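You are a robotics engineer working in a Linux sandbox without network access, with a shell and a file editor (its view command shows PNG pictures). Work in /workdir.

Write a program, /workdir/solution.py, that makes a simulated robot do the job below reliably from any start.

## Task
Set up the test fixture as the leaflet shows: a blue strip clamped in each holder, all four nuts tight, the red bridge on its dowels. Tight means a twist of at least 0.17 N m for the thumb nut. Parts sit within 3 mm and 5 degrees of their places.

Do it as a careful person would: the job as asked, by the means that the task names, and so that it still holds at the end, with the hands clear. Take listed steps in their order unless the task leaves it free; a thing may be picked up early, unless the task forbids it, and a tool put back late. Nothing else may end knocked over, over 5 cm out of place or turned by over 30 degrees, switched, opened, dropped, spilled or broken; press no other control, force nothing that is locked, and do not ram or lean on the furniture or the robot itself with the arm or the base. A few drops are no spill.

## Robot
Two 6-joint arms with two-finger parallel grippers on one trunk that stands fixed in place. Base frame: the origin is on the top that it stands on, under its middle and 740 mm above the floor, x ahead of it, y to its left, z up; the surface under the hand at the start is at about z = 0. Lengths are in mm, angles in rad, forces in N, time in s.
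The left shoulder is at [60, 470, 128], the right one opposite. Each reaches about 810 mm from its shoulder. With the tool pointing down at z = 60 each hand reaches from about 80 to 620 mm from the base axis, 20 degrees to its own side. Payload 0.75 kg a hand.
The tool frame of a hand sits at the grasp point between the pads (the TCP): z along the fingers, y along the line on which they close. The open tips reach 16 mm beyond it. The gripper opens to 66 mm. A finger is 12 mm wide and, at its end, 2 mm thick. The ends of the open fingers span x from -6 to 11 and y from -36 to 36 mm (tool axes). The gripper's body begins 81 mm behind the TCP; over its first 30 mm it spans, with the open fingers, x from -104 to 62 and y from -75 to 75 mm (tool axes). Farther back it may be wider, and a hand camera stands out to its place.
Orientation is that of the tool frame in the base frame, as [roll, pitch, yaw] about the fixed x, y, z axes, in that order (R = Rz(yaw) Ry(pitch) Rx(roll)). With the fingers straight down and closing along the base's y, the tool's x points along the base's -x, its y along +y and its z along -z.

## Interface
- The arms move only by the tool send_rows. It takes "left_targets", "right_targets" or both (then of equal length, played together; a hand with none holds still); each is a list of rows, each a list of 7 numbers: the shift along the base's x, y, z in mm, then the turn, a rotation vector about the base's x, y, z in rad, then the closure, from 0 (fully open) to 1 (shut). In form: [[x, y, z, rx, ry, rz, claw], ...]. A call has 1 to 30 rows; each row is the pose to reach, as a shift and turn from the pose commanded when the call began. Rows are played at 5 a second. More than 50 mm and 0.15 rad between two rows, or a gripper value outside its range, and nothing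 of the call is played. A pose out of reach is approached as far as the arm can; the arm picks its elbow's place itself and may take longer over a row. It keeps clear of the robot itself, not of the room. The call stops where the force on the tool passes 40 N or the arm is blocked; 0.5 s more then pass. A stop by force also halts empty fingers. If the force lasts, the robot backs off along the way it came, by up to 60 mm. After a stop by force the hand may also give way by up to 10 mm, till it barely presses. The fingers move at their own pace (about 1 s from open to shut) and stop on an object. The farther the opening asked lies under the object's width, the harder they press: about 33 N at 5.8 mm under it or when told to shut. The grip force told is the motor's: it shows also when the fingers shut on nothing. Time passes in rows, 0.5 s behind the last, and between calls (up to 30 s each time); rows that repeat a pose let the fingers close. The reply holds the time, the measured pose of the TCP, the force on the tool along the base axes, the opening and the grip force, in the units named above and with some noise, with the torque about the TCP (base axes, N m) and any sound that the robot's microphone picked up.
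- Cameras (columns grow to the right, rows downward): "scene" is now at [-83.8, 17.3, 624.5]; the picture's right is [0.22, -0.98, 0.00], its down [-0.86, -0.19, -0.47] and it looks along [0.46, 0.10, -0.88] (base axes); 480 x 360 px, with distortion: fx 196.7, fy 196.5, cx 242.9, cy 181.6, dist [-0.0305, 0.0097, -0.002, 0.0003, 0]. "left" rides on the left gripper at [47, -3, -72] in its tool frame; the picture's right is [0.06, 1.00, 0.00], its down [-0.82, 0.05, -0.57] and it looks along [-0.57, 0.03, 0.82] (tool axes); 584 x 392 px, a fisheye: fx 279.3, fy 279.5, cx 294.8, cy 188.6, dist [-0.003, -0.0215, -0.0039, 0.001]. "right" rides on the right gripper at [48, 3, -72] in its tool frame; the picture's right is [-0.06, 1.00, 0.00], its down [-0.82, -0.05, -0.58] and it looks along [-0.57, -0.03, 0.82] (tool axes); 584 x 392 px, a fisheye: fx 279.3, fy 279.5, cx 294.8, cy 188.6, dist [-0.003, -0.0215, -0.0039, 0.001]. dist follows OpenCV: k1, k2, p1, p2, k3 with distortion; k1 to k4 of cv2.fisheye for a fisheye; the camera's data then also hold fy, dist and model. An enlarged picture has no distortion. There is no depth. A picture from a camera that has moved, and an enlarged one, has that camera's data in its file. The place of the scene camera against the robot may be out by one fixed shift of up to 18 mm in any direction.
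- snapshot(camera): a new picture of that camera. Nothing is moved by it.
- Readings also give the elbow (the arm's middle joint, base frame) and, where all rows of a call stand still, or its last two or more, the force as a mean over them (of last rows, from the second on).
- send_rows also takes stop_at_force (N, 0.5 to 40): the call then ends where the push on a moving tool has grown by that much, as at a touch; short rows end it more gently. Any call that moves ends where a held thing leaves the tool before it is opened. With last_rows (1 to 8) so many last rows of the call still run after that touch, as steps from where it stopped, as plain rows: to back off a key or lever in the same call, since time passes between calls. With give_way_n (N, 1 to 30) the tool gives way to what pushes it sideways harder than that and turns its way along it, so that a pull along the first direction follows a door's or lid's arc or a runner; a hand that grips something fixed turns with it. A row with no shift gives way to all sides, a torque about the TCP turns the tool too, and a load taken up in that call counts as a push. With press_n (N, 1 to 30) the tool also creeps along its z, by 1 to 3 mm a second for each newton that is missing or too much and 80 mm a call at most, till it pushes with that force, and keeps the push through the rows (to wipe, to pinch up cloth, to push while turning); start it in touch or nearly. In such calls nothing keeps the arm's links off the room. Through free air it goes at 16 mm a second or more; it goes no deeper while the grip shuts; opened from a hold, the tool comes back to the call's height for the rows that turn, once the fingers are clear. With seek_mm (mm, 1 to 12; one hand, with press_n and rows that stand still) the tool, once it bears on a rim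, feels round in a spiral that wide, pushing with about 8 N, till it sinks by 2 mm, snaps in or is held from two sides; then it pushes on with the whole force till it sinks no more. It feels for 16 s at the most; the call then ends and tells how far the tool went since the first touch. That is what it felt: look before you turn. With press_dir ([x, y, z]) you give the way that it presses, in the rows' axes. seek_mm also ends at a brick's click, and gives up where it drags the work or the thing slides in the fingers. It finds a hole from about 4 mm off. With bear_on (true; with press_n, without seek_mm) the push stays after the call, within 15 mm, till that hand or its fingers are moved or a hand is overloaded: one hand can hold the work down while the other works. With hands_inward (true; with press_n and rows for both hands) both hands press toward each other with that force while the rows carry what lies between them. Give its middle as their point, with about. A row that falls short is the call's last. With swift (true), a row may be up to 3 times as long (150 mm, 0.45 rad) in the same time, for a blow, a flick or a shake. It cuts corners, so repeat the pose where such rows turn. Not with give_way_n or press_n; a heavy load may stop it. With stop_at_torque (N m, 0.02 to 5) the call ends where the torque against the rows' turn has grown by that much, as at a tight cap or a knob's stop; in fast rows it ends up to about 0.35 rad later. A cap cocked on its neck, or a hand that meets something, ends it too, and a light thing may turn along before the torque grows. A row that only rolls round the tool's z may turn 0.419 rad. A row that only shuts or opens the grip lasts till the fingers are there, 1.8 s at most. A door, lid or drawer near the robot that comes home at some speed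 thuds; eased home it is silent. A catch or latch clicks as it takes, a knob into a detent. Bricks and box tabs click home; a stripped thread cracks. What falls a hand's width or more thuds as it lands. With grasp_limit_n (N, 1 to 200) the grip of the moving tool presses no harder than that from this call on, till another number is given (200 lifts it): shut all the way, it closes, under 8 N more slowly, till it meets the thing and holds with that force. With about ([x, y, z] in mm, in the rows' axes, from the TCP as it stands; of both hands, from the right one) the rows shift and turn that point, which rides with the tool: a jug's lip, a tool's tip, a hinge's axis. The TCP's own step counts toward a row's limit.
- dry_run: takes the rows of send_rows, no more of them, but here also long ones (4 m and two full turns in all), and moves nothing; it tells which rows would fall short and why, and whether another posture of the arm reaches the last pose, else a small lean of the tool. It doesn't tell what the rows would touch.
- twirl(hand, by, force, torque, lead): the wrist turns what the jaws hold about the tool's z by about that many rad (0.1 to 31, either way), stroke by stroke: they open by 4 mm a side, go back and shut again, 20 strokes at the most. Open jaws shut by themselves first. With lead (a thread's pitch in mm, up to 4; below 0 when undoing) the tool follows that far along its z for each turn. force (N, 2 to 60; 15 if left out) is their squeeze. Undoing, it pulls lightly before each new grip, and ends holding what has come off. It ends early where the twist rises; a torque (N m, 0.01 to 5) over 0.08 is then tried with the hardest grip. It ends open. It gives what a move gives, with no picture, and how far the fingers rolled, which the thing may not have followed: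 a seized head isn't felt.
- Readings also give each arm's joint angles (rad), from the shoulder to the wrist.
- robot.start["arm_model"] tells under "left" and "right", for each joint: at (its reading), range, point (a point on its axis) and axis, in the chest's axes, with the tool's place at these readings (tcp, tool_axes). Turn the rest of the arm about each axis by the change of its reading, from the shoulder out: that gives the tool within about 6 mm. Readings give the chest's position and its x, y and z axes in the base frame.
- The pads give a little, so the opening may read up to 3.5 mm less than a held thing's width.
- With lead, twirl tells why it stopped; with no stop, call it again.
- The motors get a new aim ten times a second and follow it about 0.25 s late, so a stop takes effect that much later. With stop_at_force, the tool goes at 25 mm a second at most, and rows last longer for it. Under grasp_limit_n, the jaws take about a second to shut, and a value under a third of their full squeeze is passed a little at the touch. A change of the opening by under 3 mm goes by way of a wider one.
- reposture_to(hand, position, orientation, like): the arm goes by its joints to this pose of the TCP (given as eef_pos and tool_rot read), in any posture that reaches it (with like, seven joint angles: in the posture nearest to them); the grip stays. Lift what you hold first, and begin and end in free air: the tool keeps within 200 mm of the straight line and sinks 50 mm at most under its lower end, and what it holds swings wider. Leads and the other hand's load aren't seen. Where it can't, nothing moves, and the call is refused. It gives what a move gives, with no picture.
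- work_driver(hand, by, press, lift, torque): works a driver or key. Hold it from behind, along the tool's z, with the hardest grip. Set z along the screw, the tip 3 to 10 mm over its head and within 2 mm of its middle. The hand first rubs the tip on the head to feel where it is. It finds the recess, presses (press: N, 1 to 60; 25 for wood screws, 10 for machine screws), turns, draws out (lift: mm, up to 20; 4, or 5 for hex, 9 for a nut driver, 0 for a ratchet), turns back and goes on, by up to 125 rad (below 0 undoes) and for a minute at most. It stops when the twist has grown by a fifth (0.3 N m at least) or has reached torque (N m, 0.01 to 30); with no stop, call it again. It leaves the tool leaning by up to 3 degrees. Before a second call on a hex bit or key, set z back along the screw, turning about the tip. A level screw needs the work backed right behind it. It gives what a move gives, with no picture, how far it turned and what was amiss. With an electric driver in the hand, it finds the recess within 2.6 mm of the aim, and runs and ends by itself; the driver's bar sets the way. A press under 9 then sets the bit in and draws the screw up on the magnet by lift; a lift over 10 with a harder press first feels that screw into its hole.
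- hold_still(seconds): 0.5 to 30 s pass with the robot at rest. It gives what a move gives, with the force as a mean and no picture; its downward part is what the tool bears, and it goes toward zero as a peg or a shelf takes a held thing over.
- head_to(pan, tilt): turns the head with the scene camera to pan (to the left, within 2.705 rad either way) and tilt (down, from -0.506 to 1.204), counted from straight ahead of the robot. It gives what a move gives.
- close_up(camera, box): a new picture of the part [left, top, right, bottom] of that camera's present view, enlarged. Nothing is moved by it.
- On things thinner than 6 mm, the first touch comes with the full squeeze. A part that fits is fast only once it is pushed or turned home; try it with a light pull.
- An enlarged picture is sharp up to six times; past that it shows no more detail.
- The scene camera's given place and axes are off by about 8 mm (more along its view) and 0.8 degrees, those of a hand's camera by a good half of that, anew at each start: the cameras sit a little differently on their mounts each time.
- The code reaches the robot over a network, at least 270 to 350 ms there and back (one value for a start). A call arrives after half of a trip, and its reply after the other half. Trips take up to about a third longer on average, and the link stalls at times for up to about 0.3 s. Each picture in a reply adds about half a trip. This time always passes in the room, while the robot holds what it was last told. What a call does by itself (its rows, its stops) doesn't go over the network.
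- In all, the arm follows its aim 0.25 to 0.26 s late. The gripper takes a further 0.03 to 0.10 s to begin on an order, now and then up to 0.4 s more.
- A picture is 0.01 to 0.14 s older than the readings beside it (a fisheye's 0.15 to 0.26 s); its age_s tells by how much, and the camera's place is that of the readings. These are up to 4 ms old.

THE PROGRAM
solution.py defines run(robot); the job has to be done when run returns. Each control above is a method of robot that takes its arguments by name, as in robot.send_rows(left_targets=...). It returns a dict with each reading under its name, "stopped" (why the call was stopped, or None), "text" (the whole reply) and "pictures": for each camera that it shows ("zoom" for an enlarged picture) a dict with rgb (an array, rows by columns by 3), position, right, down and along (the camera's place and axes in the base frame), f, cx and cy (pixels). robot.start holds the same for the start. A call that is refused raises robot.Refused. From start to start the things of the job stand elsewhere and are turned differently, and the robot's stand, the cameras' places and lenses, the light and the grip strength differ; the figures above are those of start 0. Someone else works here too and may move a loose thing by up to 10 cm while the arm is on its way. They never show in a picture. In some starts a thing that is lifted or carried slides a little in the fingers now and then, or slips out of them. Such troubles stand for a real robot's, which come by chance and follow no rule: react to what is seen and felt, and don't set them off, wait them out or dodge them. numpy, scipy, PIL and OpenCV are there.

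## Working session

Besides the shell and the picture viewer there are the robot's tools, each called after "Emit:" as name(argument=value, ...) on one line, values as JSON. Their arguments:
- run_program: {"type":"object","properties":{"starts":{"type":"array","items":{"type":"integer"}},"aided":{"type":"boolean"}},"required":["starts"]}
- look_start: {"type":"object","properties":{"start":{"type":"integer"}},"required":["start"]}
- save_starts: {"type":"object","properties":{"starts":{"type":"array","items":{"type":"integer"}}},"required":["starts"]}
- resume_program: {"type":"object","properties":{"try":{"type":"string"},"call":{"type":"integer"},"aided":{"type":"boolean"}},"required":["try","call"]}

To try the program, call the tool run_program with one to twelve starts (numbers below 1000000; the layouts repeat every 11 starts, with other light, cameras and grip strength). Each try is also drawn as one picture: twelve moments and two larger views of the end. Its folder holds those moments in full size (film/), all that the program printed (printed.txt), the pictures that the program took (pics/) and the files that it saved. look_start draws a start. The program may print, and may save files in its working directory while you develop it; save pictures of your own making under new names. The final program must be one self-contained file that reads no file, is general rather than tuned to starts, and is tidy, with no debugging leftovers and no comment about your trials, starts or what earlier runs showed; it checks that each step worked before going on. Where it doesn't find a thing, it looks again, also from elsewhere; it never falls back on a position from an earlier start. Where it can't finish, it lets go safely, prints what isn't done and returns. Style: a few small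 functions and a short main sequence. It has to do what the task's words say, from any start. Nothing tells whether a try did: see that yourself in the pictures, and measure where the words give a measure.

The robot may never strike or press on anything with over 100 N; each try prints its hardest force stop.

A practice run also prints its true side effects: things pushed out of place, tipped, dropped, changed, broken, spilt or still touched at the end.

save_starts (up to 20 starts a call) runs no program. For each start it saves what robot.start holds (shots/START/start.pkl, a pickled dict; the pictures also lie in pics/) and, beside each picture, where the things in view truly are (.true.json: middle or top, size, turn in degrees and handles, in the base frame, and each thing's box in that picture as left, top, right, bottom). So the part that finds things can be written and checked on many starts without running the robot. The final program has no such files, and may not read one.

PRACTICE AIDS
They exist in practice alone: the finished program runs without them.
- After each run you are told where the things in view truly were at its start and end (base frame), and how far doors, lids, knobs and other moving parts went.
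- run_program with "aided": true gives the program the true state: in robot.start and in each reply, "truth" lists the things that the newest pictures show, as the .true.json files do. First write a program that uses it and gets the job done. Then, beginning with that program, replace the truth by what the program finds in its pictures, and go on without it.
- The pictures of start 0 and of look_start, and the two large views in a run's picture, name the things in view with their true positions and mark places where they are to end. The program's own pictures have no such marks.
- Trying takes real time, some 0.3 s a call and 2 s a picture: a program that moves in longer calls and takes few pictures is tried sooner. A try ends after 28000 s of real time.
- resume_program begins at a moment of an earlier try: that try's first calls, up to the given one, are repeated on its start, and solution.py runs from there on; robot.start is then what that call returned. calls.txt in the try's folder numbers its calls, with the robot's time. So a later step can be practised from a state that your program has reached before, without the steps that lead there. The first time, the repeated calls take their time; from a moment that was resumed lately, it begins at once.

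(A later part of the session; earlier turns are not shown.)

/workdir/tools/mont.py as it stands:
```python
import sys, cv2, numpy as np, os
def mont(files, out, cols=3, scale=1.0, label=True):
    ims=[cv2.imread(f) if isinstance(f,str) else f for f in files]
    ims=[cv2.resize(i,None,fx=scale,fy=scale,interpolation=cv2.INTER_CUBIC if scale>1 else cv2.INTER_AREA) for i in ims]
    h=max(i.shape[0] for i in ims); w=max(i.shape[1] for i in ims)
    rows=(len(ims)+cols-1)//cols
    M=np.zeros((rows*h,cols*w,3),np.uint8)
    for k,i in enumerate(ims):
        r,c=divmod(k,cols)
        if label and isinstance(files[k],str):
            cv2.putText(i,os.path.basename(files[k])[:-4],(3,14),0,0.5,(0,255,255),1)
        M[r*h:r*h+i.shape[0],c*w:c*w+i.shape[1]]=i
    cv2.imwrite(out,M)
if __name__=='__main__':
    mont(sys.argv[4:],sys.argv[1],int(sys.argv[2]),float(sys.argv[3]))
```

Emit:
run_program(starts=[144,145,146,147,148,149,150,151,152,153,154,155])

```text
start 144: the program ran to its end; ended at 1834 s after 975 calls; force stops 0; side effects: none; picture: runs/034_start144/film.png
truly, at the start (base frame, mm): strip holder middle [200.0, -183.0, 11.0], turned 82.0 degrees; test strip middle [63.0, -218.0, 21.0], turned 84.0 degrees; clamp disc middle [192.0, 196.0, 9.0], turned 94.0 degrees; clamp disc middle [188.0, 255.0, 9.0], turned 94.0 degrees; strip holder middle [255.0, -273.0, 11.0], turned 74.0 degrees; test strip middle [68.0, -168.0, 21.0], turned 84.0 degrees; clamp disc middle [184.0, 315.0, 9.0], turned 94.0 degrees; clamp disc middle [180.0, 375.0, 9.0], turned 94.0 degrees; shadow bridge middle [17.0, 239.0, 23.0], turned 123.0 degrees; thumb nut middle [258.0, 200.0, 12.0], turned 94.0 degrees; thumb nut middle [254.0, 260.0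, 12.0], turned 94.0 degrees; thumb nut middle [250.0, 320.0, 12.0], turned 94.0 degrees; thumb nut middle [246.0, 379.0, 12.0], turned 94.0 degrees; clamp tray middle [218.0, 287.0, 5.0], turned 94.0 degrees
truly, at the end (base frame, mm): strip holder middle [120.0, 59.0, 55.0], turned 90.0 degrees; test strip middle [119.0, -53.0, 40.0], turned 90.0 degrees; clamp disc middle [70.0, -52.0, 46.0], turned 71.0 degrees; clamp disc middle [170.0, -53.0, 46.0], turned 76.0 degrees; strip holder middle [120.0, -52.0, 33.0], turned 90.0 degrees; test strip middle [120.0, 59.0, 62.0], turned 90.0 degrees; clamp disc middle [70.0, 58.0, 68.0], turned 52.0 degrees; clamp disc middle [170.0, 59.0, 68.0], turned 56.0 degrees; shadow bridge middle [120.0, -52.0, 37.0], turned 90.0 degrees; thumb nut middle [70.0, -52.0, 58.0], turned 26.0 degrees; thumb nut middle [170.0, -52.0, 58.0], turned 27.0 degrees; thumb nut middle [70.0, 58.0, 80.0], turned -9.0 degrees; thumb nut middle [170.0, 58.0, 80.0], turned -1.0 degrees; clamp tray middle [218.0, 287.0, 5.0], turned 94.0 degrees; strip rest middle [66.0, -193.0, 10.0], turned 84.0 degrees

start 145: the program ran to its end; ended at 1901 s after 988 calls; force stops 0; side effects: none; picture: runs/034_start145/film.png
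truly, at the start (base frame, mm): strip holder middle [178.0, -186.0, 11.0], turned 89.0 degrees; test strip middle [30.0, -234.0, 21.0], turned 113.0 degrees; clamp disc middle [186.0, 206.0, 9.0], turned 84.0 degrees; clamp disc middle [192.0, 265.0, 9.0], turned 84.0 degrees; strip holder middle [261.0, -269.0, 11.0], turned 86.0 degrees; test strip middle [10.0, -188.0, 21.0], turned 113.0 degrees; clamp disc middle [198.0, 325.0, 9.0], turned 84.0 degrees; clamp disc middle [205.0, 385.0, 9.0], turned 84.0 degrees; shadow bridge middle [-36.0, 119.0, 23.0], turned 71.0 degrees; thumb nut middle [251.0, 199.0, 12.0], turned 84.0 degrees; thumb nut middle [258.0, 258.0, 12.0], turned 84.0 degrees; thumb nut middle [264.0, 318.0, 12.0], turned 84.0 degrees; thumb nut middle [270.0, 378.0, 12.0], turned 84.0 degrees; clamp tray middle [227.0, 292.0, 5.0], turned 84.0 degrees
truly, at the end (base frame, mm): strip holder middle [121.0, 59.0, 55.0], turned 90.0 degrees; test strip middle [121.0, -52.0, 40.0], turned 89.0 degrees; clamp disc middle [70.0, -52.0, 46.0], turned 93.0 degrees; clamp disc middle [170.0, -52.0, 46.0], turned 57.0 degrees; strip holder middle [121.0, -52.0, 33.0], turned 90.0 degrees; test strip middle [121.0, 59.0, 62.0], turned 90.0 degrees; clamp disc middle [70.0, 59.0, 68.0], turned 43.0 degrees; clamp disc middle [170.0, 58.0, 68.0], turned 40.0 degrees; shadow bridge middle [120.0, -52.0, 37.0], turned 90.0 degrees; thumb nut middle [70.0, -52.0, 58.0], turned 9.0 degrees; thumb nut middle [170.0, -52.0, 58.0], turned 69.0 degrees; thumb nut middle [70.0, 58.0, 80.0], turned -8.0 degrees; thumb nut middle [170.0, 58.0, 80.0], turned -14.0 degrees; clamp tray middle [227.0, 292.0, 5.0], turned 84.0 degrees; strip rest middle [20.0, -211.0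, 10.0], turned 113.0 degrees

start 146: the program ran to its end; ended at 1900 s after 1084 calls; force stops 0; side effects: none; picture: runs/034_start146/film.png
truly, at the start (base frame, mm): strip holder middle [10.0, 230.0, 11.0], turned -69.0 degrees; test strip middle [232.0, 276.0, 21.0], turned -115.0 degrees; clamp disc middle [68.0, -143.0, 9.0], turned -72.0 degrees; clamp disc middle [86.0, -200.0, 9.0], turned -72.0 degrees; strip holder middle [18.0, 319.0, 11.0], turned -74.0 degrees; test strip middle [211.0, 230.0, 21.0], turned -115.0 degrees; clamp disc middle [104.0, -257.0, 9.0], turned -72.0 degrees; clamp disc middle [123.0, -314.0, 9.0], turned -72.0 degrees; shadow bridge middle [256.0, -154.0, 23.0], turned -77.0 degrees; thumb nut middle [5.0, -163.0, 12.0], turned -72.0 degrees; thumb nut middle [23.0, -220.0, 12.0], turned -72.0 degrees; thumb nut middle [42.0, -277.0, 12.0], turned -72.0 degrees; thumb nut middle [60.0, -334.0, 12.0], turned -72.0 degrees; strip rest middle [221.0, 253.0, 10.0], turned -115.0 degrees; strip carton middle [540.0, 560.0, 23.0], turned -83.0 degrees
truly, at the end (base frame, mm): strip holder middle [130.0, -9.0, 55.0], turned -90.0 degrees; test strip middle [130.0, 101.0, 40.0], turned -90.0 degrees; clamp disc middle [180.0, 103.0, 46.0], turned -84.0 degrees; clamp disc middle [79.0, 102.0, 46.0], turned -70.0 degrees; strip holder middle [129.0, 102.0, 33.0], turned -90.0 degrees; test strip middle [130.0, -9.0, 62.0], turned -90.0 degrees; clamp disc middle [180.0, -8.0, 68.0], turned -76.0 degrees; clamp disc middle [80.0, -9.0, 68.0], turned -54.0 degrees; shadow bridge middle [130.0, 102.0, 37.0], turned -90.0 degrees; thumb nut middle [180.0, 102.0, 58.0], turned -128.0 degrees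; thumb nut middle [80.0, 102.0, 58.0], turned -119.0 degrees; thumb nut middle [180.0, -8.0, 80.0], turned -128.0 degrees; thumb nut middle [80.0, -8.0, 80.0], turned -146.0 degrees; strip rest middle [221.0, 253.0, 10.0], turned -115.0 degrees; clamp tray middle [65.0, -238.0, 5.0], turned -72.0 degrees; leaflet middle [434.0, 93.0, 133.0], turned -94.0 degrees

start 147: the program ran to its end; ended at 1879 s after 1051 calls; force stops 0; side effects: none; picture: runs/034_start147/film.png
truly, at the start (base frame, mm): strip holder middle [46.0, 222.0, 11.0], turned -80.0 degrees; test strip middle [233.0, 303.0, 21.0], turned -91.0 degrees; clamp disc middle [113.0, -145.0, 9.0], turned -95.0 degrees; clamp disc middle [108.0, -205.0, 9.0], turned -95.0 degrees; strip holder middle [73.0, 308.0, 11.0], turned -92.0 degrees; test strip middle [232.0, 253.0, 21.0], turned -91.0 degrees; clamp disc middle [103.0, -265.0, 9.0], turned -95.0 degrees; clamp disc middle [99.0, -324.0, 9.0], turned -95.0 degrees; shadow bridge middle [262.0, -155.0, 23.0], turned -95.0 degrees; thumb nut middle [47.0, -140.0, 12.0], turned -95.0 degrees; thumb nut middle [42.0, -199.0, 12.0], turned -95.0 degrees; thumb nut middle [38.0, -259.0, 12.0], turned -95.0 degrees; thumb nut middle [33.0, -319.0, 12.0], turned -95.0 degrees; strip carton middle [540.0, 560.0, 23.0], turned -83.0 degrees; strip rest middle [233.0, 278.0, 10.0], turned -91.0 degrees; clamp tray middle [74.0, -232.0, 5.0], turned -95.0 degrees
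truly, at the end (base frame, mm): strip holder middle [130.0, -7.0, 55.0], turned -90.0 degrees; test strip middle [130.0, 101.0, 40.0], turned -90.0 degrees; clamp disc middle [180.0, 103.0, 46.0], turned -97.0 degrees; clamp disc middle [80.0, 102.0, 46.0], turned -86.0 degrees; strip holder middle [130.0, 101.0, 33.0], turned -90.0 degrees; test strip middle [129.0, -8.0, 62.0], turned -89.0 degrees; clamp disc middle [180.0, -9.0, 68.0], turned -97.0 degrees; clamp disc middle [80.0, -8.0, 68.0], turned -81.0 degrees; shadow bridge middle [130.0, 102.0, 37.0], turned -90.0 degrees; thumb nut middle [180.0, 102.0, 58.0], turned -144.0 degrees; thumb nut middle [80.0, 102.0, 58.0], turned -135.0 degrees; thumb nut middle [180.0, -8.0, 80.0], turned -147.0 degrees; thumb nut middle [80.0, -8.0, 80.0], turned -139.0 degrees; strip rest middle [233.0, 278.0, 10.0], turned -91.0 degrees; clamp tray middle [75.0, -232.0, 5.0], turned -95.0 degrees; strip carton middle [540.0, 560.0, 23.0], turned -83.0 degrees

start 148: the program ran to its end; ended at 1910 s after 1046 calls; force stops 0; side effects: none; picture: runs/034_start148/film.png
truly, at the start (base frame, mm): strip holder middle [76.0, 223.0, 11.0], turned -59.0 degrees; test strip middle [270.0, 318.0, 21.0], turned -112.0 degrees; clamp disc middle [115.0, -139.0, 9.0], turned -96.0 degrees; clamp disc middle [109.0, -199.0, 9.0], turned -96.0 degrees; strip holder middle [71.0, 344.0, 11.0], turned -77.0 degrees; test strip middle [251.0, 272.0, 21.0], turned -112.0 degrees; clamp disc middle [103.0, -258.0, 9.0], turned -96.0 degrees; clamp disc middle [97.0, -318.0, 9.0], turned -96.0 degrees; shadow bridge middle [194.0, -219.0, 23.0], turned -92.0 degrees; thumb nut middle [50.0, -132.0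, 12.0], turned -96.0 degrees; thumb nut middle [44.0, -192.0, 12.0], turned -96.0 degrees; thumb nut middle [38.0, -252.0, 12.0], turned -96.0 degrees; thumb nut middle [32.0, -312.0, 12.0], turned -96.0 degrees; strip carton middle [540.0, 560.0, 23.0], turned -83.0 degrees; strip rest middle [260.0, 295.0, 10.0], turned -112.0 degrees; leaflet middle [371.0, -47.0, 133.0], turned -96.0 degrees
truly, at the end (base frame, mm): strip holder middle [130.0, -7.0, 55.0], turned -90.0 degrees; test strip middle [130.0, 103.0, 40.0], turned -90.0 degrees; clamp disc middle [180.0, 102.0, 46.0], turned -96.0 degrees; clamp disc middle [80.0, 103.0, 46.0], turned -84.0 degrees; strip holder middle [130.0, 102.0, 33.0], turned -90.0 degrees; test strip middle [130.0, -8.0, 62.0], turned -90.0 degrees; clamp disc middle [180.0, -7.0, 68.0], turned -94.0 degrees; clamp disc middle [80.0, -9.0, 68.0], turned -79.0 degrees; shadow bridge middle [130.0, 102.0, 37.0], turned -90.0 degrees; thumb nut middle [180.0, 102.0, 58.0], turned -145.0 degrees; thumb nut middle [80.0, 102.0, 58.0], turned -141.0 degrees; thumb nut middle [180.0, -8.0, 80.0], turned -157.0 degrees; thumb nut middle [80.0, -8.0, 80.0], turned -142.0 degrees; strip rest middle [260.0, 295.0, 10.0], turned -112.0 degrees; clamp tray middle [74.0, -225.0, 5.0], turned -96.0 degrees; strip carton middle [540.0, 560.0, 23.0], turned -83.0 degrees

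start 149: the program ran to its end; ended at 1954 s after 1112 calls; force stops 0; side effects: none; picture: runs/034_start149/film.png
truly, at the start (base frame, mm): strip holder middle [-6.0, 250.0, 11.0], turned -98.0 degrees; test strip middle [212.0, 339.0, 21.0], turned -102.0 degrees; clamp disc middle [81.0, -144.0, 9.0], turned -93.0 degrees; clamp disc middle [77.0, -204.0, 9.0], turned -93.0 degrees; strip holder middle [36.0, 353.0, 11.0], turned -82.0 degrees; test strip middle [202.0, 290.0, 21.0], turned -102.0 degrees; clamp disc middle [74.0, -263.0, 9.0], turned -93.0 degrees; clamp disc middle [71.0, -323.0, 9.0], turned -93.0 degrees; shadow bridge middle [197.0, -170.0, 23.0], turned -61.0 degrees; thumb nut middle [15.0, -140.0, 12.0], turned -93.0 degrees; thumb nut middle [11.0, -200.0, 12.0], turned -93.0 degrees; thumb nut middle [8.0, -260.0, 12.0], turned -93.0 degrees; thumb nut middle [5.0, -320.0, 12.0], turned -93.0 degrees; strip carton middle [540.0, 560.0, 23.0], turned -83.0 degrees; strip rest middle [207.0, 315.0, 10.0], turned -102.0 degrees; clamp tray middle [44.0, -232.0, 5.0], turned -93.0 degrees
truly, at the end (base frame, mm): strip holder middle [129.0, -8.0, 55.0], turned -90.0 degrees; test strip middle [130.0, 102.0, 40.0], turned -91.0 degrees; clamp disc middle [180.0, 102.0, 46.0], turned -100.0 degrees; clamp disc middle [80.0, 102.0, 46.0], turned -89.0 degrees; strip holder middle [130.0, 102.0, 33.0], turned -91.0 degrees; test strip middle [130.0, -8.0, 62.0], turned -90.0 degrees; clamp disc middle [180.0, -8.0, 68.0], turned -99.0 degrees; clamp disc middle [80.0, -9.0, 68.0], turned -84.0 degrees; shadow bridge middle [130.0, 102.0, 37.0], turned -90.0 degrees; thumb nut middle [180.0, 102.0,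 58.0], turned -146.0 degrees; thumb nut middle [80.0, 102.0, 58.0], turned -138.0 degrees; thumb nut middle [180.0, -8.0, 80.0], turned -155.0 degrees; thumb nut middle [80.0, -8.0, 80.0], turned -143.0 degrees; strip rest middle [207.0, 315.0, 10.0], turned -102.0 degrees; clamp tray middle [43.0, -231.0, 5.0], turned -93.0 degrees; strip carton middle [540.0, 560.0, 23.0], turned -83.0 degrees

start 150: the program ran to its end; ended at 1961 s after 1089 calls; force stops 0; side effects: none; picture: runs/034_start150/film.png
truly, at the start (base frame, mm): strip holder middle [68.0, 234.0, 11.0], turned -65.0 degrees; test strip middle [247.0, 287.0, 21.0], turned -85.0 degrees; clamp disc middle [104.0, -129.0, 9.0], turned -97.0 degrees; clamp disc middle [97.0, -188.0, 9.0], turned -97.0 degrees; strip holder middle [75.0, 331.0, 11.0], turned -74.0 degrees; test strip middle [252.0, 237.0, 21.0], turned -85.0 degrees; clamp disc middle [89.0, -248.0, 9.0], turned -97.0 degrees; clamp disc middle [82.0, -307.0, 9.0], turned -97.0 degrees; shadow bridge middle [248.0, -201.0, 23.0], turned -86.0 degrees; thumb nut middle [38.0, -121.0, 12.0], turned -97.0 degrees; thumb nut middle [31.0, -180.0, 12.0], turned -97.0 degrees; thumb nut middle [24.0, -240.0, 12.0], turned -97.0 degrees; thumb nut middle [17.0, -300.0, 12.0], turned -97.0 degrees; strip carton middle [540.0, 560.0, 23.0], turned -83.0 degrees; strip rest middle [249.0, 262.0, 10.0], turned -85.0 degrees; leaflet middle [430.0, -49.0, 133.0], turned -100.0 degrees
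truly, at the end (base frame, mm): strip holder middle [129.0, -8.0, 55.0], turned -90.0 degrees; test strip middle [129.0, 102.0, 40.0], turned -90.0 degrees; clamp disc middle [180.0, 102.0, 46.0], turned -104.0 degrees; clamp disc middle [80.0, 103.0, 46.0], turned -94.0 degrees; strip holder middle [130.0, 102.0, 33.0], turned -90.0 degrees; test strip middle [129.0, -9.0, 62.0], turned -90.0 degrees; clamp disc middle [179.0, -8.0, 68.0], turned -107.0 degrees; clamp disc middle [79.0, -8.0, 68.0], turned -130.0 degrees; shadow bridge middle [130.0, 102.0, 37.0], turned -90.0 degrees; thumb nut middle [180.0, 102.0, 58.0], turned -154.0 degrees; thumb nut middle [80.0, 102.0, 58.0], turned -147.0 degrees; thumb nut middle [180.0, -8.0, 80.0], turned -161.0 degrees; thumb nut middle [80.0, -8.0, 80.0], turned -173.0 degrees; strip rest middle [249.0, 262.0, 10.0], turned -84.0 degrees; clamp tray middle [66.0, -214.0, 5.0], turned -98.0 degrees; strip carton middle [540.0, 560.0, 23.0], turned -83.0 degrees

start 151: the program ran to its end; ended at 1846 s after 990 calls; force stops 0; side effects: none; picture: runs/034_start151/film.png
truly, at the start (base frame, mm): strip holder middle [205.0, -198.0, 11.0], turned 75.0 degrees; test strip middle [-13.0, -260.0, 21.0], turned 104.0 degrees; clamp disc middle [184.0, 193.0, 9.0], turned 83.0 degrees; clamp disc middle [191.0, 253.0, 9.0], turned 83.0 degrees; strip holder middle [223.0, -300.0, 11.0], turned 68.0 degrees; test strip middle [-25.0, -212.0, 21.0], turned 104.0 degrees; clamp disc middle [199.0, 312.0, 9.0], turned 83.0 degrees; clamp disc middle [206.0, 372.0, 9.0], turned 83.0 degrees; shadow bridge middle [-27.0, 116.0, 23.0], turned 106.0 degrees; thumb nut middle [249.0, 185.0,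 12.0], turned 83.0 degrees; thumb nut middle [257.0, 244.0, 12.0], turned 83.0 degrees; thumb nut middle [264.0, 304.0, 12.0], turned 83.0 degrees; thumb nut middle [272.0, 364.0, 12.0], turned 83.0 degrees; clamp tray middle [227.0, 278.0, 5.0], turned 83.0 degrees
truly, at the end (base frame, mm): strip holder middle [120.0, 58.0, 55.0], turned 90.0 degrees; test strip middle [121.0, -52.0, 40.0], turned 90.0 degrees; clamp disc middle [70.0, -51.0, 46.0], turned 60.0 degrees; clamp disc middle [170.0, -53.0, 46.0], turned 64.0 degrees; strip holder middle [120.0, -52.0, 33.0], turned 90.0 degrees; test strip middle [120.0, 59.0, 62.0], turned 90.0 degrees; clamp disc middle [70.0, 59.0, 68.0], turned 45.0 degrees; clamp disc middle [170.0, 59.0, 68.0], turned 44.0 degrees; shadow bridge middle [120.0, -52.0, 37.0], turned 90.0 degrees; thumb nut middle [70.0, -52.0, 58.0], turned 15.0 degrees; thumb nut middle [170.0, -52.0, 58.0], turned 6.0 degrees; thumb nut middle [70.0, 58.0, 80.0], turned -16.0 degrees; thumb nut middle [170.0, 58.0, 80.0], turned -20.0 degrees; clamp tray middle [227.0, 278.0, 5.0], turned 83.0 degrees; strip rest middle [-19.0, -236.0, 10.0], turned 104.0 degrees

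start 152: the program ran to its end; ended at 1840 s after 1067 calls; force stops 0; side effects: none; picture: runs/034_start152/film.png
truly, at the start (base frame, mm): strip holder middle [15.0, 227.0, 11.0], turned -105.0 degrees; test strip middle [174.0, 298.0, 21.0], turned -97.0 degrees; clamp disc middle [78.0, -170.0, 9.0], turned -97.0 degrees; clamp disc middle [71.0, -230.0, 9.0], turned -97.0 degrees; strip holder middle [9.0, 316.0, 11.0], turned -93.0 degrees; test strip middle [168.0, 248.0, 21.0], turned -97.0 degrees; clamp disc middle [64.0, -289.0, 9.0], turned -97.0 degrees; clamp disc middle [57.0, -349.0, 9.0], turned -97.0 degrees; shadow bridge middle [167.0, -151.0, 23.0], turned -81.0 degrees; thumb nut middle [13.0, -162.0, 12.0], turned -97.0 degrees; thumb nut middle [6.0, -222.0, 12.0], turned -97.0 degrees; thumb nut middle [-1.0, -282.0, 12.0], turned -97.0 degrees; thumb nut middle [-9.0, -341.0, 12.0], turned -97.0 degrees; strip carton middle [540.0, 560.0, 23.0], turned -83.0 degrees; leaflet middle [430.0, 155.0, 133.0], turned -95.0 degrees; strip rest middle [171.0, 273.0, 10.0], turned -97.0 degrees
truly, at the end (base frame, mm): strip holder middle [130.0, -9.0, 55.0], turned -90.0 degrees; test strip middle [130.0, 103.0, 40.0], turned -90.0 degrees; clamp disc middle [180.0, 103.0, 46.0], turned -108.0 degrees; clamp disc middle [80.0, 102.0, 46.0], turned -100.0 degrees; strip holder middle [130.0, 103.0, 33.0], turned -90.0 degrees; test strip middle [130.0, -8.0, 62.0], turned -90.0 degrees; clamp disc middle [180.0, -9.0, 68.0], turned -114.0 degrees; clamp disc middle [80.0, -8.0, 68.0], turned -157.0 degrees; shadow bridge middle [130.0, 102.0, 37.0], turned -90.0 degrees; thumb nut middle [180.0, 102.0,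 58.0], turned -160.0 degrees; thumb nut middle [80.0, 102.0, 58.0], turned -152.0 degrees; thumb nut middle [180.0, -8.0, 80.0], turned -174.0 degrees; thumb nut middle [80.0, -8.0, 80.0], turned -174.0 degrees; strip rest middle [171.0, 273.0, 10.0], turned -97.0 degrees; clamp tray middle [36.0, -256.0, 5.0], turned -97.0 degrees; leaflet middle [430.0, 155.0, 133.0], turned -95.0 degrees

start 153: the program ran to its end; ended at 2113 s after 1262 calls; force stops 0; side effects: none; picture: runs/034_start153/film.png
truly, at the start (base frame, mm): strip holder middle [15.0, 249.0, 11.0], turned -102.0 degrees; test strip middle [187.0, 279.0, 21.0], turned -126.0 degrees; clamp disc middle [129.0, -156.0, 9.0], turned -100.0 degrees; clamp disc middle [119.0, -215.0, 9.0], turned -100.0 degrees; strip holder middle [7.0, 337.0, 11.0], turned -75.0 degrees; test strip middle [158.0, 239.0, 21.0], turned -126.0 degrees; clamp disc middle [109.0, -274.0, 9.0], turned -100.0 degrees; clamp disc middle [99.0, -333.0, 9.0], turned -100.0 degrees; shadow bridge middle [276.0, -182.0, 23.0], turned -47.0 degrees; thumb nut middle [64.0, -145.0, 12.0], turned -100.0 degrees; thumb nut middle [54.0, -204.0, 12.0], turned -100.0 degrees; thumb nut middle [44.0, -263.0, 12.0], turned -100.0 degrees; thumb nut middle [34.0, -322.0, 12.0], turned -100.0 degrees; strip carton middle [540.0, 560.0, 23.0], turned -83.0 degrees; leaflet middle [403.0, 166.0, 133.0], turned -103.0 degrees; strip rest middle [172.0, 259.0, 10.0], turned -126.0 degrees
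truly, at the end (base frame, mm): strip holder middle [129.0, -8.0, 55.0], turned -89.0 degrees; test strip middle [129.0, 103.0, 40.0], turned -91.0 degrees; clamp disc middle [179.0, 102.0, 46.0], turned -101.0 degrees; clamp disc middle [79.0, 103.0, 46.0], turned -90.0 degrees; strip holder middle [129.0, 103.0, 33.0], turned -90.0 degrees; test strip middle [130.0, -8.0, 62.0], turned -90.0 degrees; clamp disc middle [180.0, -8.0, 68.0], turned -128.0 degrees; clamp disc middle [79.0, -8.0, 68.0], turned -165.0 degrees; shadow bridge middle [130.0, 102.0, 37.0], turned 90.0 degrees; thumb nut middle [180.0, 102.0, 58.0], turned -155.0 degrees; thumb nut middle [80.0, 102.0, 58.0], turned -164.0 degrees; thumb nut middle [180.0, -8.0, 80.0], turned -160.0 degrees; thumb nut middle [80.0, -8.0, 80.0], turned -173.0 degrees; strip rest middle [172.0, 259.0, 10.0], turned -126.0 degrees; leaflet middle [403.0, 166.0, 133.0], turned -103.0 degrees; clamp tray middle [82.0, -239.0, 5.0], turned -100.0 degrees

start 154: the program ran to its end; ended at 1813 s after 1013 calls; force stops 0; side effects: none; picture: runs/034_start154/film.png
truly, at the start (base frame, mm): strip holder middle [24.0, 239.0, 11.0], turned -65.0 degrees; test strip middle [177.0, 303.0, 21.0], turned -97.0 degrees; clamp disc middle [80.0, -131.0, 9.0], turned -92.0 degrees; clamp disc middle [79.0, -191.0, 9.0], turned -92.0 degrees; strip holder middle [-8.0, 336.0, 11.0], turned -93.0 degrees; test strip middle [171.0, 253.0, 21.0], turned -97.0 degrees; clamp disc middle [77.0, -251.0, 9.0], turned -92.0 degrees; clamp disc middle [76.0, -311.0, 9.0], turned -92.0 degrees; shadow bridge middle [213.0, -145.0, 23.0], turned -105.0 degrees; thumb nut middle [14.0, -130.0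, 12.0], turned -92.0 degrees; thumb nut middle [13.0, -189.0, 12.0], turned -92.0 degrees; thumb nut middle [11.0, -249.0, 12.0], turned -92.0 degrees; thumb nut middle [10.0, -309.0, 12.0], turned -92.0 degrees; strip carton middle [540.0, 560.0, 23.0], turned -83.0 degrees; strip rest middle [174.0, 278.0, 10.0], turned -97.0 degrees; gear carton middle [540.0, 820.0, 35.0], turned -97.0 degrees
truly, at the end (base frame, mm): strip holder middle [130.0, -9.0, 55.0], turned -90.0 degrees; test strip middle [130.0, 102.0, 40.0], turned -90.0 degrees; clamp disc middle [180.0, 102.0, 46.0], turned -99.0 degrees; clamp disc middle [80.0, 103.0, 46.0], turned -90.0 degrees; strip holder middle [131.0, 102.0, 33.0], turned -90.0 degrees; test strip middle [131.0, -9.0, 62.0], turned -90.0 degrees; clamp disc middle [180.0, -9.0, 68.0], turned -100.0 degrees; clamp disc middle [80.0, -8.0, 68.0], turned -86.0 degrees; shadow bridge middle [130.0, 102.0, 37.0], turned -90.0 degrees; thumb nut middle [180.0, 102.0, 58.0], turned -147.0 degrees; thumb nut middle [80.0, 102.0, 58.0], turned -138.0 degrees; thumb nut middle [180.0, -8.0, 80.0], turned -149.0 degrees; thumb nut middle [80.0, -8.0, 80.0], turned -148.0 degrees; strip rest middle [174.0, 278.0, 10.0], turned -97.0 degrees; clamp tray middle [46.0, -220.0, 5.0], turned -92.0 degrees; strip carton middle [540.0, 560.0, 23.0], turned -83.0 degrees

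start 155: the program ran to its end; ended at 1743 s after 959 calls; force stops 0; side effects: none; picture: runs/034_start155/film.png
truly, at the start (base frame, mm): strip holder middle [200.0, -183.0, 11.0], turned 82.0 degrees; test strip middle [63.0, -218.0, 21.0], turned 84.0 degrees; clamp disc middle [192.0, 196.0, 9.0], turned 94.0 degrees; clamp disc middle [188.0, 255.0, 9.0], turned 94.0 degrees; strip holder middle [255.0, -273.0, 11.0], turned 74.0 degrees; test strip middle [68.0, -168.0, 21.0], turned 84.0 degrees; clamp disc middle [184.0, 315.0, 9.0], turned 94.0 degrees; clamp disc middle [180.0, 375.0, 9.0], turned 94.0 degrees; shadow bridge middle [17.0, 239.0, 23.0], turned 123.0 degrees; thumb nut middle [258.0, 200.0, 12.0], turned 94.0 degrees; thumb nut middle [254.0, 260.0, 12.0], turned 94.0 degrees; thumb nut middle [250.0, 320.0, 12.0], turned 94.0 degrees; thumb nut middle [246.0, 379.0, 12.0], turned 94.0 degrees; clamp tray middle [218.0, 287.0, 5.0], turned 94.0 degrees
truly, at the end (base frame, mm): strip holder middle [120.0, 58.0, 55.0], turned 90.0 degrees; test strip middle [121.0, -52.0, 40.0], turned 90.0 degrees; clamp disc middle [70.0, -51.0, 46.0], turned 102.0 degrees; clamp disc middle [170.0, -51.0, 46.0], turned 74.0 degrees; strip holder middle [121.0, -52.0, 33.0], turned 90.0 degrees; test strip middle [121.0, 58.0, 62.0], turned 90.0 degrees; clamp disc middle [70.0, 59.0, 68.0], turned 55.0 degrees; clamp disc middle [169.0, 58.0, 68.0], turned 61.0 degrees; shadow bridge middle [120.0, -52.0, 37.0], turned 90.0 degrees; thumb nut middle [70.0, -52.0, 58.0], turned 19.0 degrees; thumb nut middle [170.0, -52.0, 58.0], turned 22.0 degrees; thumb nut middle [70.0, 58.0, 80.0], turned -6.0 degrees; thumb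 nut middle [170.0, 58.0, 80.0], turned 3.0 degrees; clamp tray middle [223.0, 293.0, 5.0], turned 93.0 degrees; strip rest middle [66.0, -193.0, 10.0], turned 84.0 degrees
```

```bash
cd /workdir; cp -r src src_v9; cp solution.py tmp/solution_final_034.py; ls runs/034_start153 | head; ls runs/034_start153/pics | wc -l;  ls runs/034_start153/pics | head -4; wc -c runs/034_*/printed.txt | tail -13 | awk '{printf "%s ", $1}'; echo; cat runs/034_*/calls.txt | cut -d' ' -f4- | sort | uniq -c | sort -rn | head; cat runs/034_start153/pics/$(ls runs/034_start153/pics | grep json | sed -n 12p) | tr -d ' \n' | cut -c1-500
```

```text
calls.txt
film
film.png
pics
printed.txt
solution.py
244
000_left.json
000_left.png
000_right.json
000_right.png
0 0 0 0 0 0 0 0 0 0 0 0 0 
  10509 send_rows
   1313 close_up
    611 dry_run
    203 reposture_to
{"position":[-36.7,253.3,117.6],"right":[0.1901,0.9813,-0.03],"down":[0.7854,-0.1338,0.6043],"along":[0.589,-0.1384,-0.7962],"f":286.3,"cx":291.4,"cy":395.9,"age_s":0.184}
```

View /workdir/runs/034_start153/film.png

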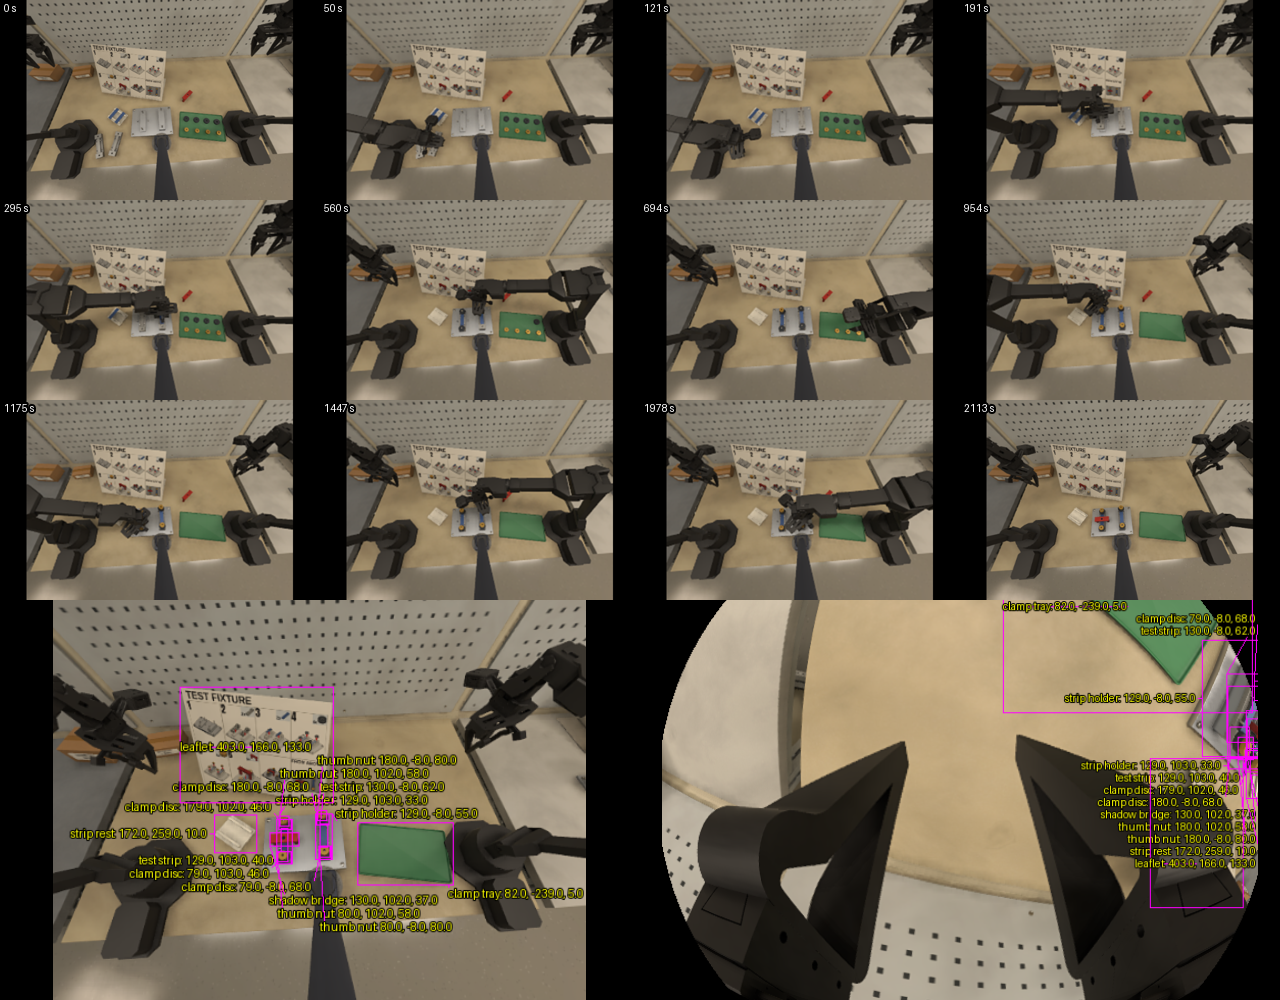

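```bash
cd /workdir && cat > tools/attempts.py <<'E'
import sys,glob,json,re
for d in sorted(glob.glob(sys.argv[1])):
    P=sorted(f for f in glob.glob(d+'/pics/*.json') if '/000_' not in f); k=0; s=''; idx=[]
    for l in open(d+'/calls.txt'):
        c=l.split()[-1]
        if c=='close_up':
            s+='S' if json.load(open(P[k]))['position'][2]>500 else 'h'; idx.append(P[k]); k+=1
        elif c=='dry_run' and not s.endswith('|'): s+='|'; idx.append(None)
        elif c=='reposture_to': s+='R'; idx.append(None)
    print(d[-3:],re.sub(r'(Rh)+',lambda m:'R%d'%(len(m[0])//2),s).replace('hhhhh','5'),[idx[m.start()+1].split('/')[-1][:3] for m in re.finditer(r'\|hh(?=S)',s)])
E
python3 tools/attempts.py 'runs/034_*'; python3 tools/mont.py tmp/m.png 4 0.55 $(for d in runs/034_*; do ls $d/pics/*.png | tail -1; done)
```

```text
144 SSSShhh|5|hhhSShh|5|hSS5hh|hhhSS|5|5|5hh|5|hSShh|5|5R4hR4hR4hR4hhh|5 []
145 SSSShhh|5|hhhS|SSShhhh|5|hSS5hh|hhhSS|5|5|5hh|5|hSShh|5|5R4hR4hR4hR4hhh|5 []
146 SSSShhh|5|hhhh|hhhh|SS5SS|hhSSh|5hSShh|5|hhhSS|5|5hh|5|5|hSShh|5R4hR4hR4hR4hhh|5 ['133']
147 SSSShhh|5|hhhh|hhSShhh|hhSShhhh|hSShh|5hh|5|hhhhS|Shhhh|5hh|5|hhhhS|Shhhh|5R4hR4hR4hR4hhh|5 ['106', '110']
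148 SSSShhh|5|hhhh|hhSS|5SS|hhSSh|hhhhSShhhh|5|hSShh|5|5hh|5|hhhhS|Shhhh|5R4hR4hR4hR4hhh|5 ['105', '146']
149 SSSShhh|5|hhhh|hhhh|SS5|SShhS|S5SShh|5|hhhSS|5|5hh|5|5|hSShh|5R5hR4hR4hR4hhh|5 []
150 SSSShhh|5|hhhh|hhSShhh|hhhhS|Shhhh|hSS5hh|5|hhhSS|5|5hh|5|5|hSShh|5R4hR4hR4hR4hhh|5hh ['107']
151 SSSShhh|5|5hh|5|SS5hhh|hhSSh|5|5|5hh|5|SShhh|5|5R4hR4hR4hR4hhh|5SS ['195']
152 SSSShhh|5|hhhh|hhSShhh|hhSSh|hhhhSShhhh|5|hSShh|5|5hh|5|hhhhS|Shhhh|5R4hR4hR4hR4hhh|5 ['107', '112']
153 SSSShhh|5|hhhh|5hh|hhhhSSh|hhShS5|hSShh|5|5|SS5|5|5|5|hhhSSR4hR4hR4hR14hhh|5 ['128']
154 SSSShhh|5|hhhh|SS5|SShhh|hhSS5h|hhhhS|Shhhh|5|5hh|5|hhSSh|5|5R4hR4hR4hR4hhh|5 ['150', '410']
155 SSSShhh|5|5hh|SShhh|5hhSSh|5|5|5|5hh|SShhh|5|5|5R4hR4hR4hR4hhh|SShhh []
```

View /workdir/tmp/m.png

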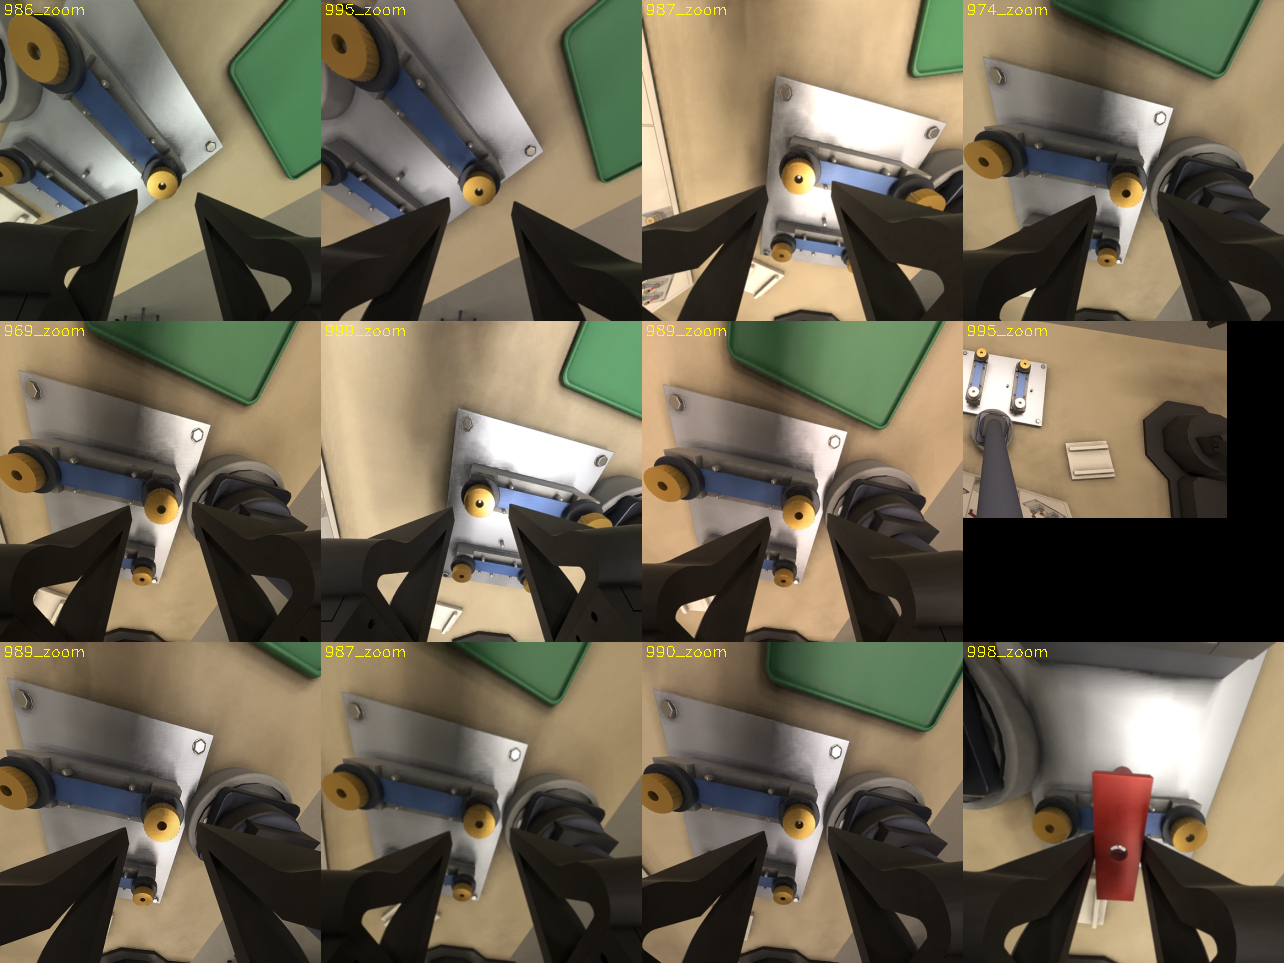

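```bash
cd /workdir && sed -i "s|P=sorted(f for f in glob.glob(d+'/pics/\*.json') if '/000_' not in f)|P=sorted((f for f in glob.glob(d+'/pics/*.json') if '/000_' not in f),key=lambda f:int(f.split('/')[-1].split('_')[0]))|; s|split('/')\[-1\]\[:3\]|split('/')[-1].split('_')[0]|" tools/attempts.py && python3 tools/attempts.py 'runs/034_*'; python3 tools/mont.py tmp/m.png 4 0.5 $(for d in runs/034_*; do ls -v $d/pics/*.png | tail -1; done)
```

```text
144 SSSShhh|5|5SS|5|5SShhh|5|5|5|5SS|5|5|5|5R4hR4hR4hR4hSS|5 []
145 SSSShhh|5|hhSS|5SS|5|5SShhh|5|5|5|5SS|5|5|5|5R4hR4hR4hR4hSS|5 ['092']
146 SSSShhh|5|hhSS|hhSS|5hhSS|5|5SShhh|5|5|5|5SS|5|5|5|5R4hR4hR4hR4hSS|5 ['091', '133']
147 SSSShhh|5|hhSS|5SS|5hhh|5|5SS|5|5|5|5SS|5|5|5|5R4hR4hR4hR4hSS|5 ['091']
148 SSSShhh|5|hhSS|hhSS|5SS|5|5SShhh|5|5|5|5SS|5|5|5|5R4hR4hR4hR4hSS|5 ['094', '146']
149 SSSShhh|5|hhSS|hhSS|5SS|5|5SShhh|5|5|5|5SS|5|5|5|5R5hR4hR4hR4hSS|5 ['101', '152']
150 SSSShhh|5|hhSS|5SS|5|5|5SShhh|5|5|5|5SS|5|5|5|5R4hR4hR4hR4hSS|5hh ['091']
151 SSSShhh|5|5SS|5|5SShhh|5|5|5|5SS|5|5|5|5R4hR4hR4hR4hSS|5hh []
152 SSSShhh|5|hhSS|5SS|5|5SShhh|5|5|5|5SS|5|5|5|5R4hR4hR4hR4hSS|5 ['100']
153 SSSShhh|5|hhSS|5SS|5hh|5SShhh|5|5|5|5SS|5|5|5|5R4hR4hR4hR14hSS|5 ['099']
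154 SSSShhh|5|hhSS|5SS|5|5SShhh|5|5|5|5SS|5|5|5|5R4hR4hR4hR4hSS|5 ['093']
155 SSSShhh|5|5SS|5|5SShhh|5|5|5|5SS|5|5|5|5R4hR4hR4hR4hSS|5 []
```

View /workdir/tmp/m.png

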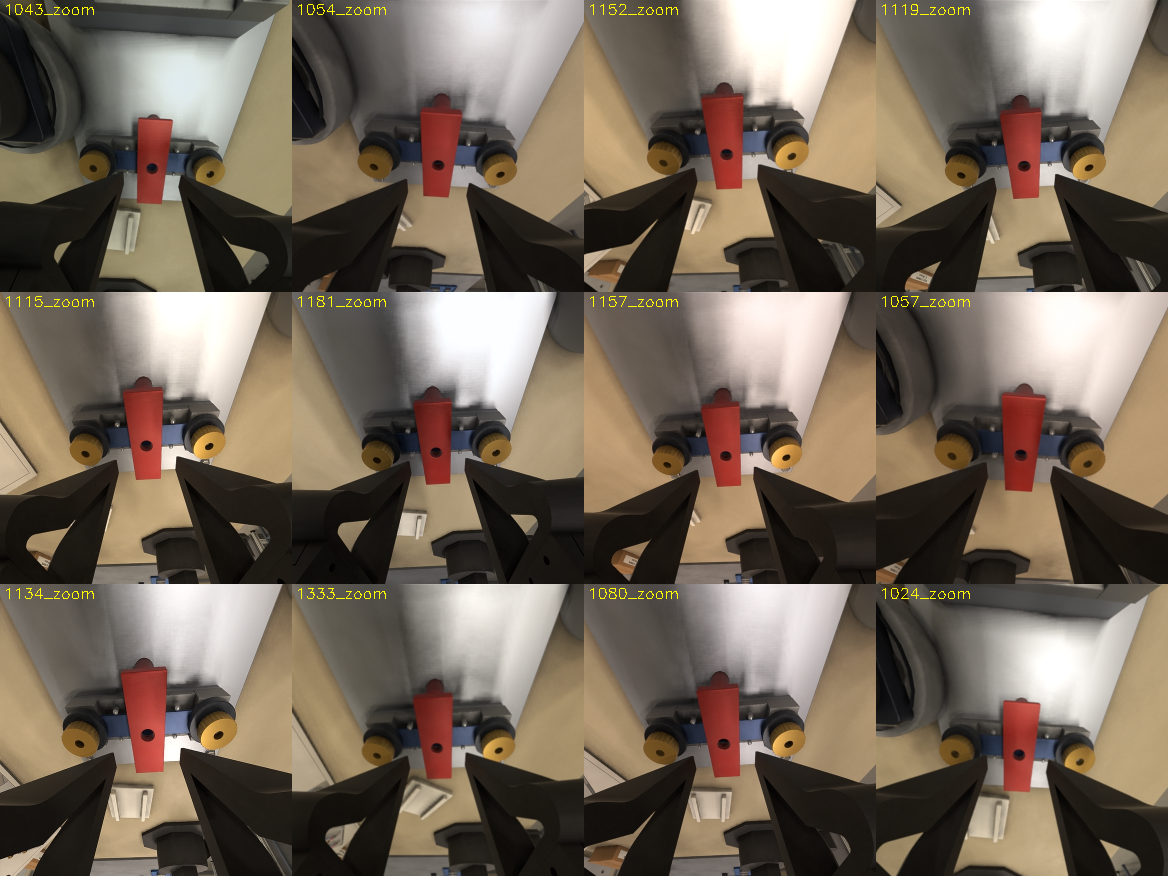

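```bash
cd /workdir && for s in 145 146; do awk 'NR>50 && NR<150 {printf "%s", ($4=="send_rows"?".":$4=="close_up"?"C":"d")}' runs/034_start$s/calls.txt; echo; done; A=$(ls -v runs/034_start145/pics/*zoom.png | sed -n '3p;14p;16p'); B=$(ls -v runs/034_start146/pics/*zoom.png | sed -n '3p;15p;19p'); A=$(ls -v runs/034_start145/pics/*zoom.png | sed -n '4p;14p;16p'); python3 tools/mont.py tmp/m.png 3 0.7 $A $B; cmp solution.py runs/034_start145/solution.py && echo same
```

```text
...............C.dd...C.C....CC.dd..C.C...............C...C.....................C..CC.dd...C.C.....
..C.dddddddddddd.dd...C.C.........................CC.dd..C.C....CC.dd..C.C..........C...C..........
same
```

View /workdir/tmp/m.png

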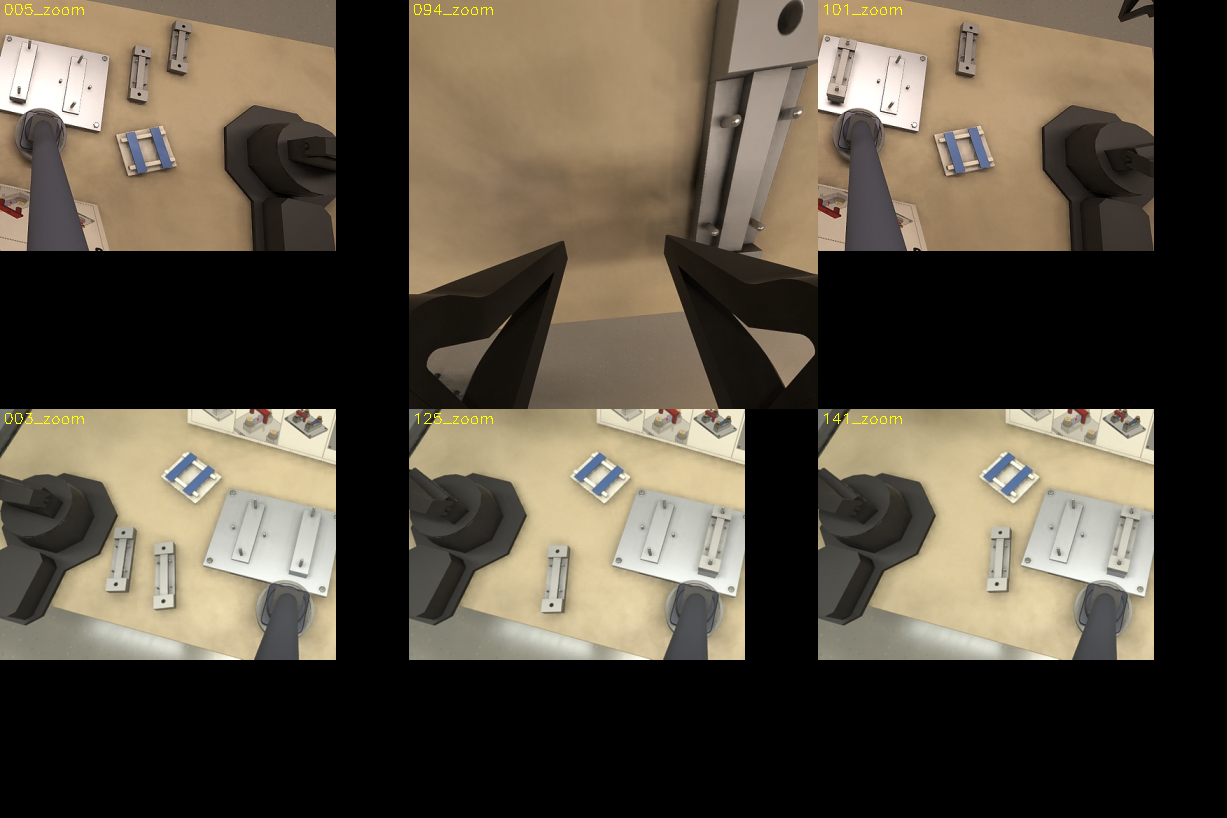

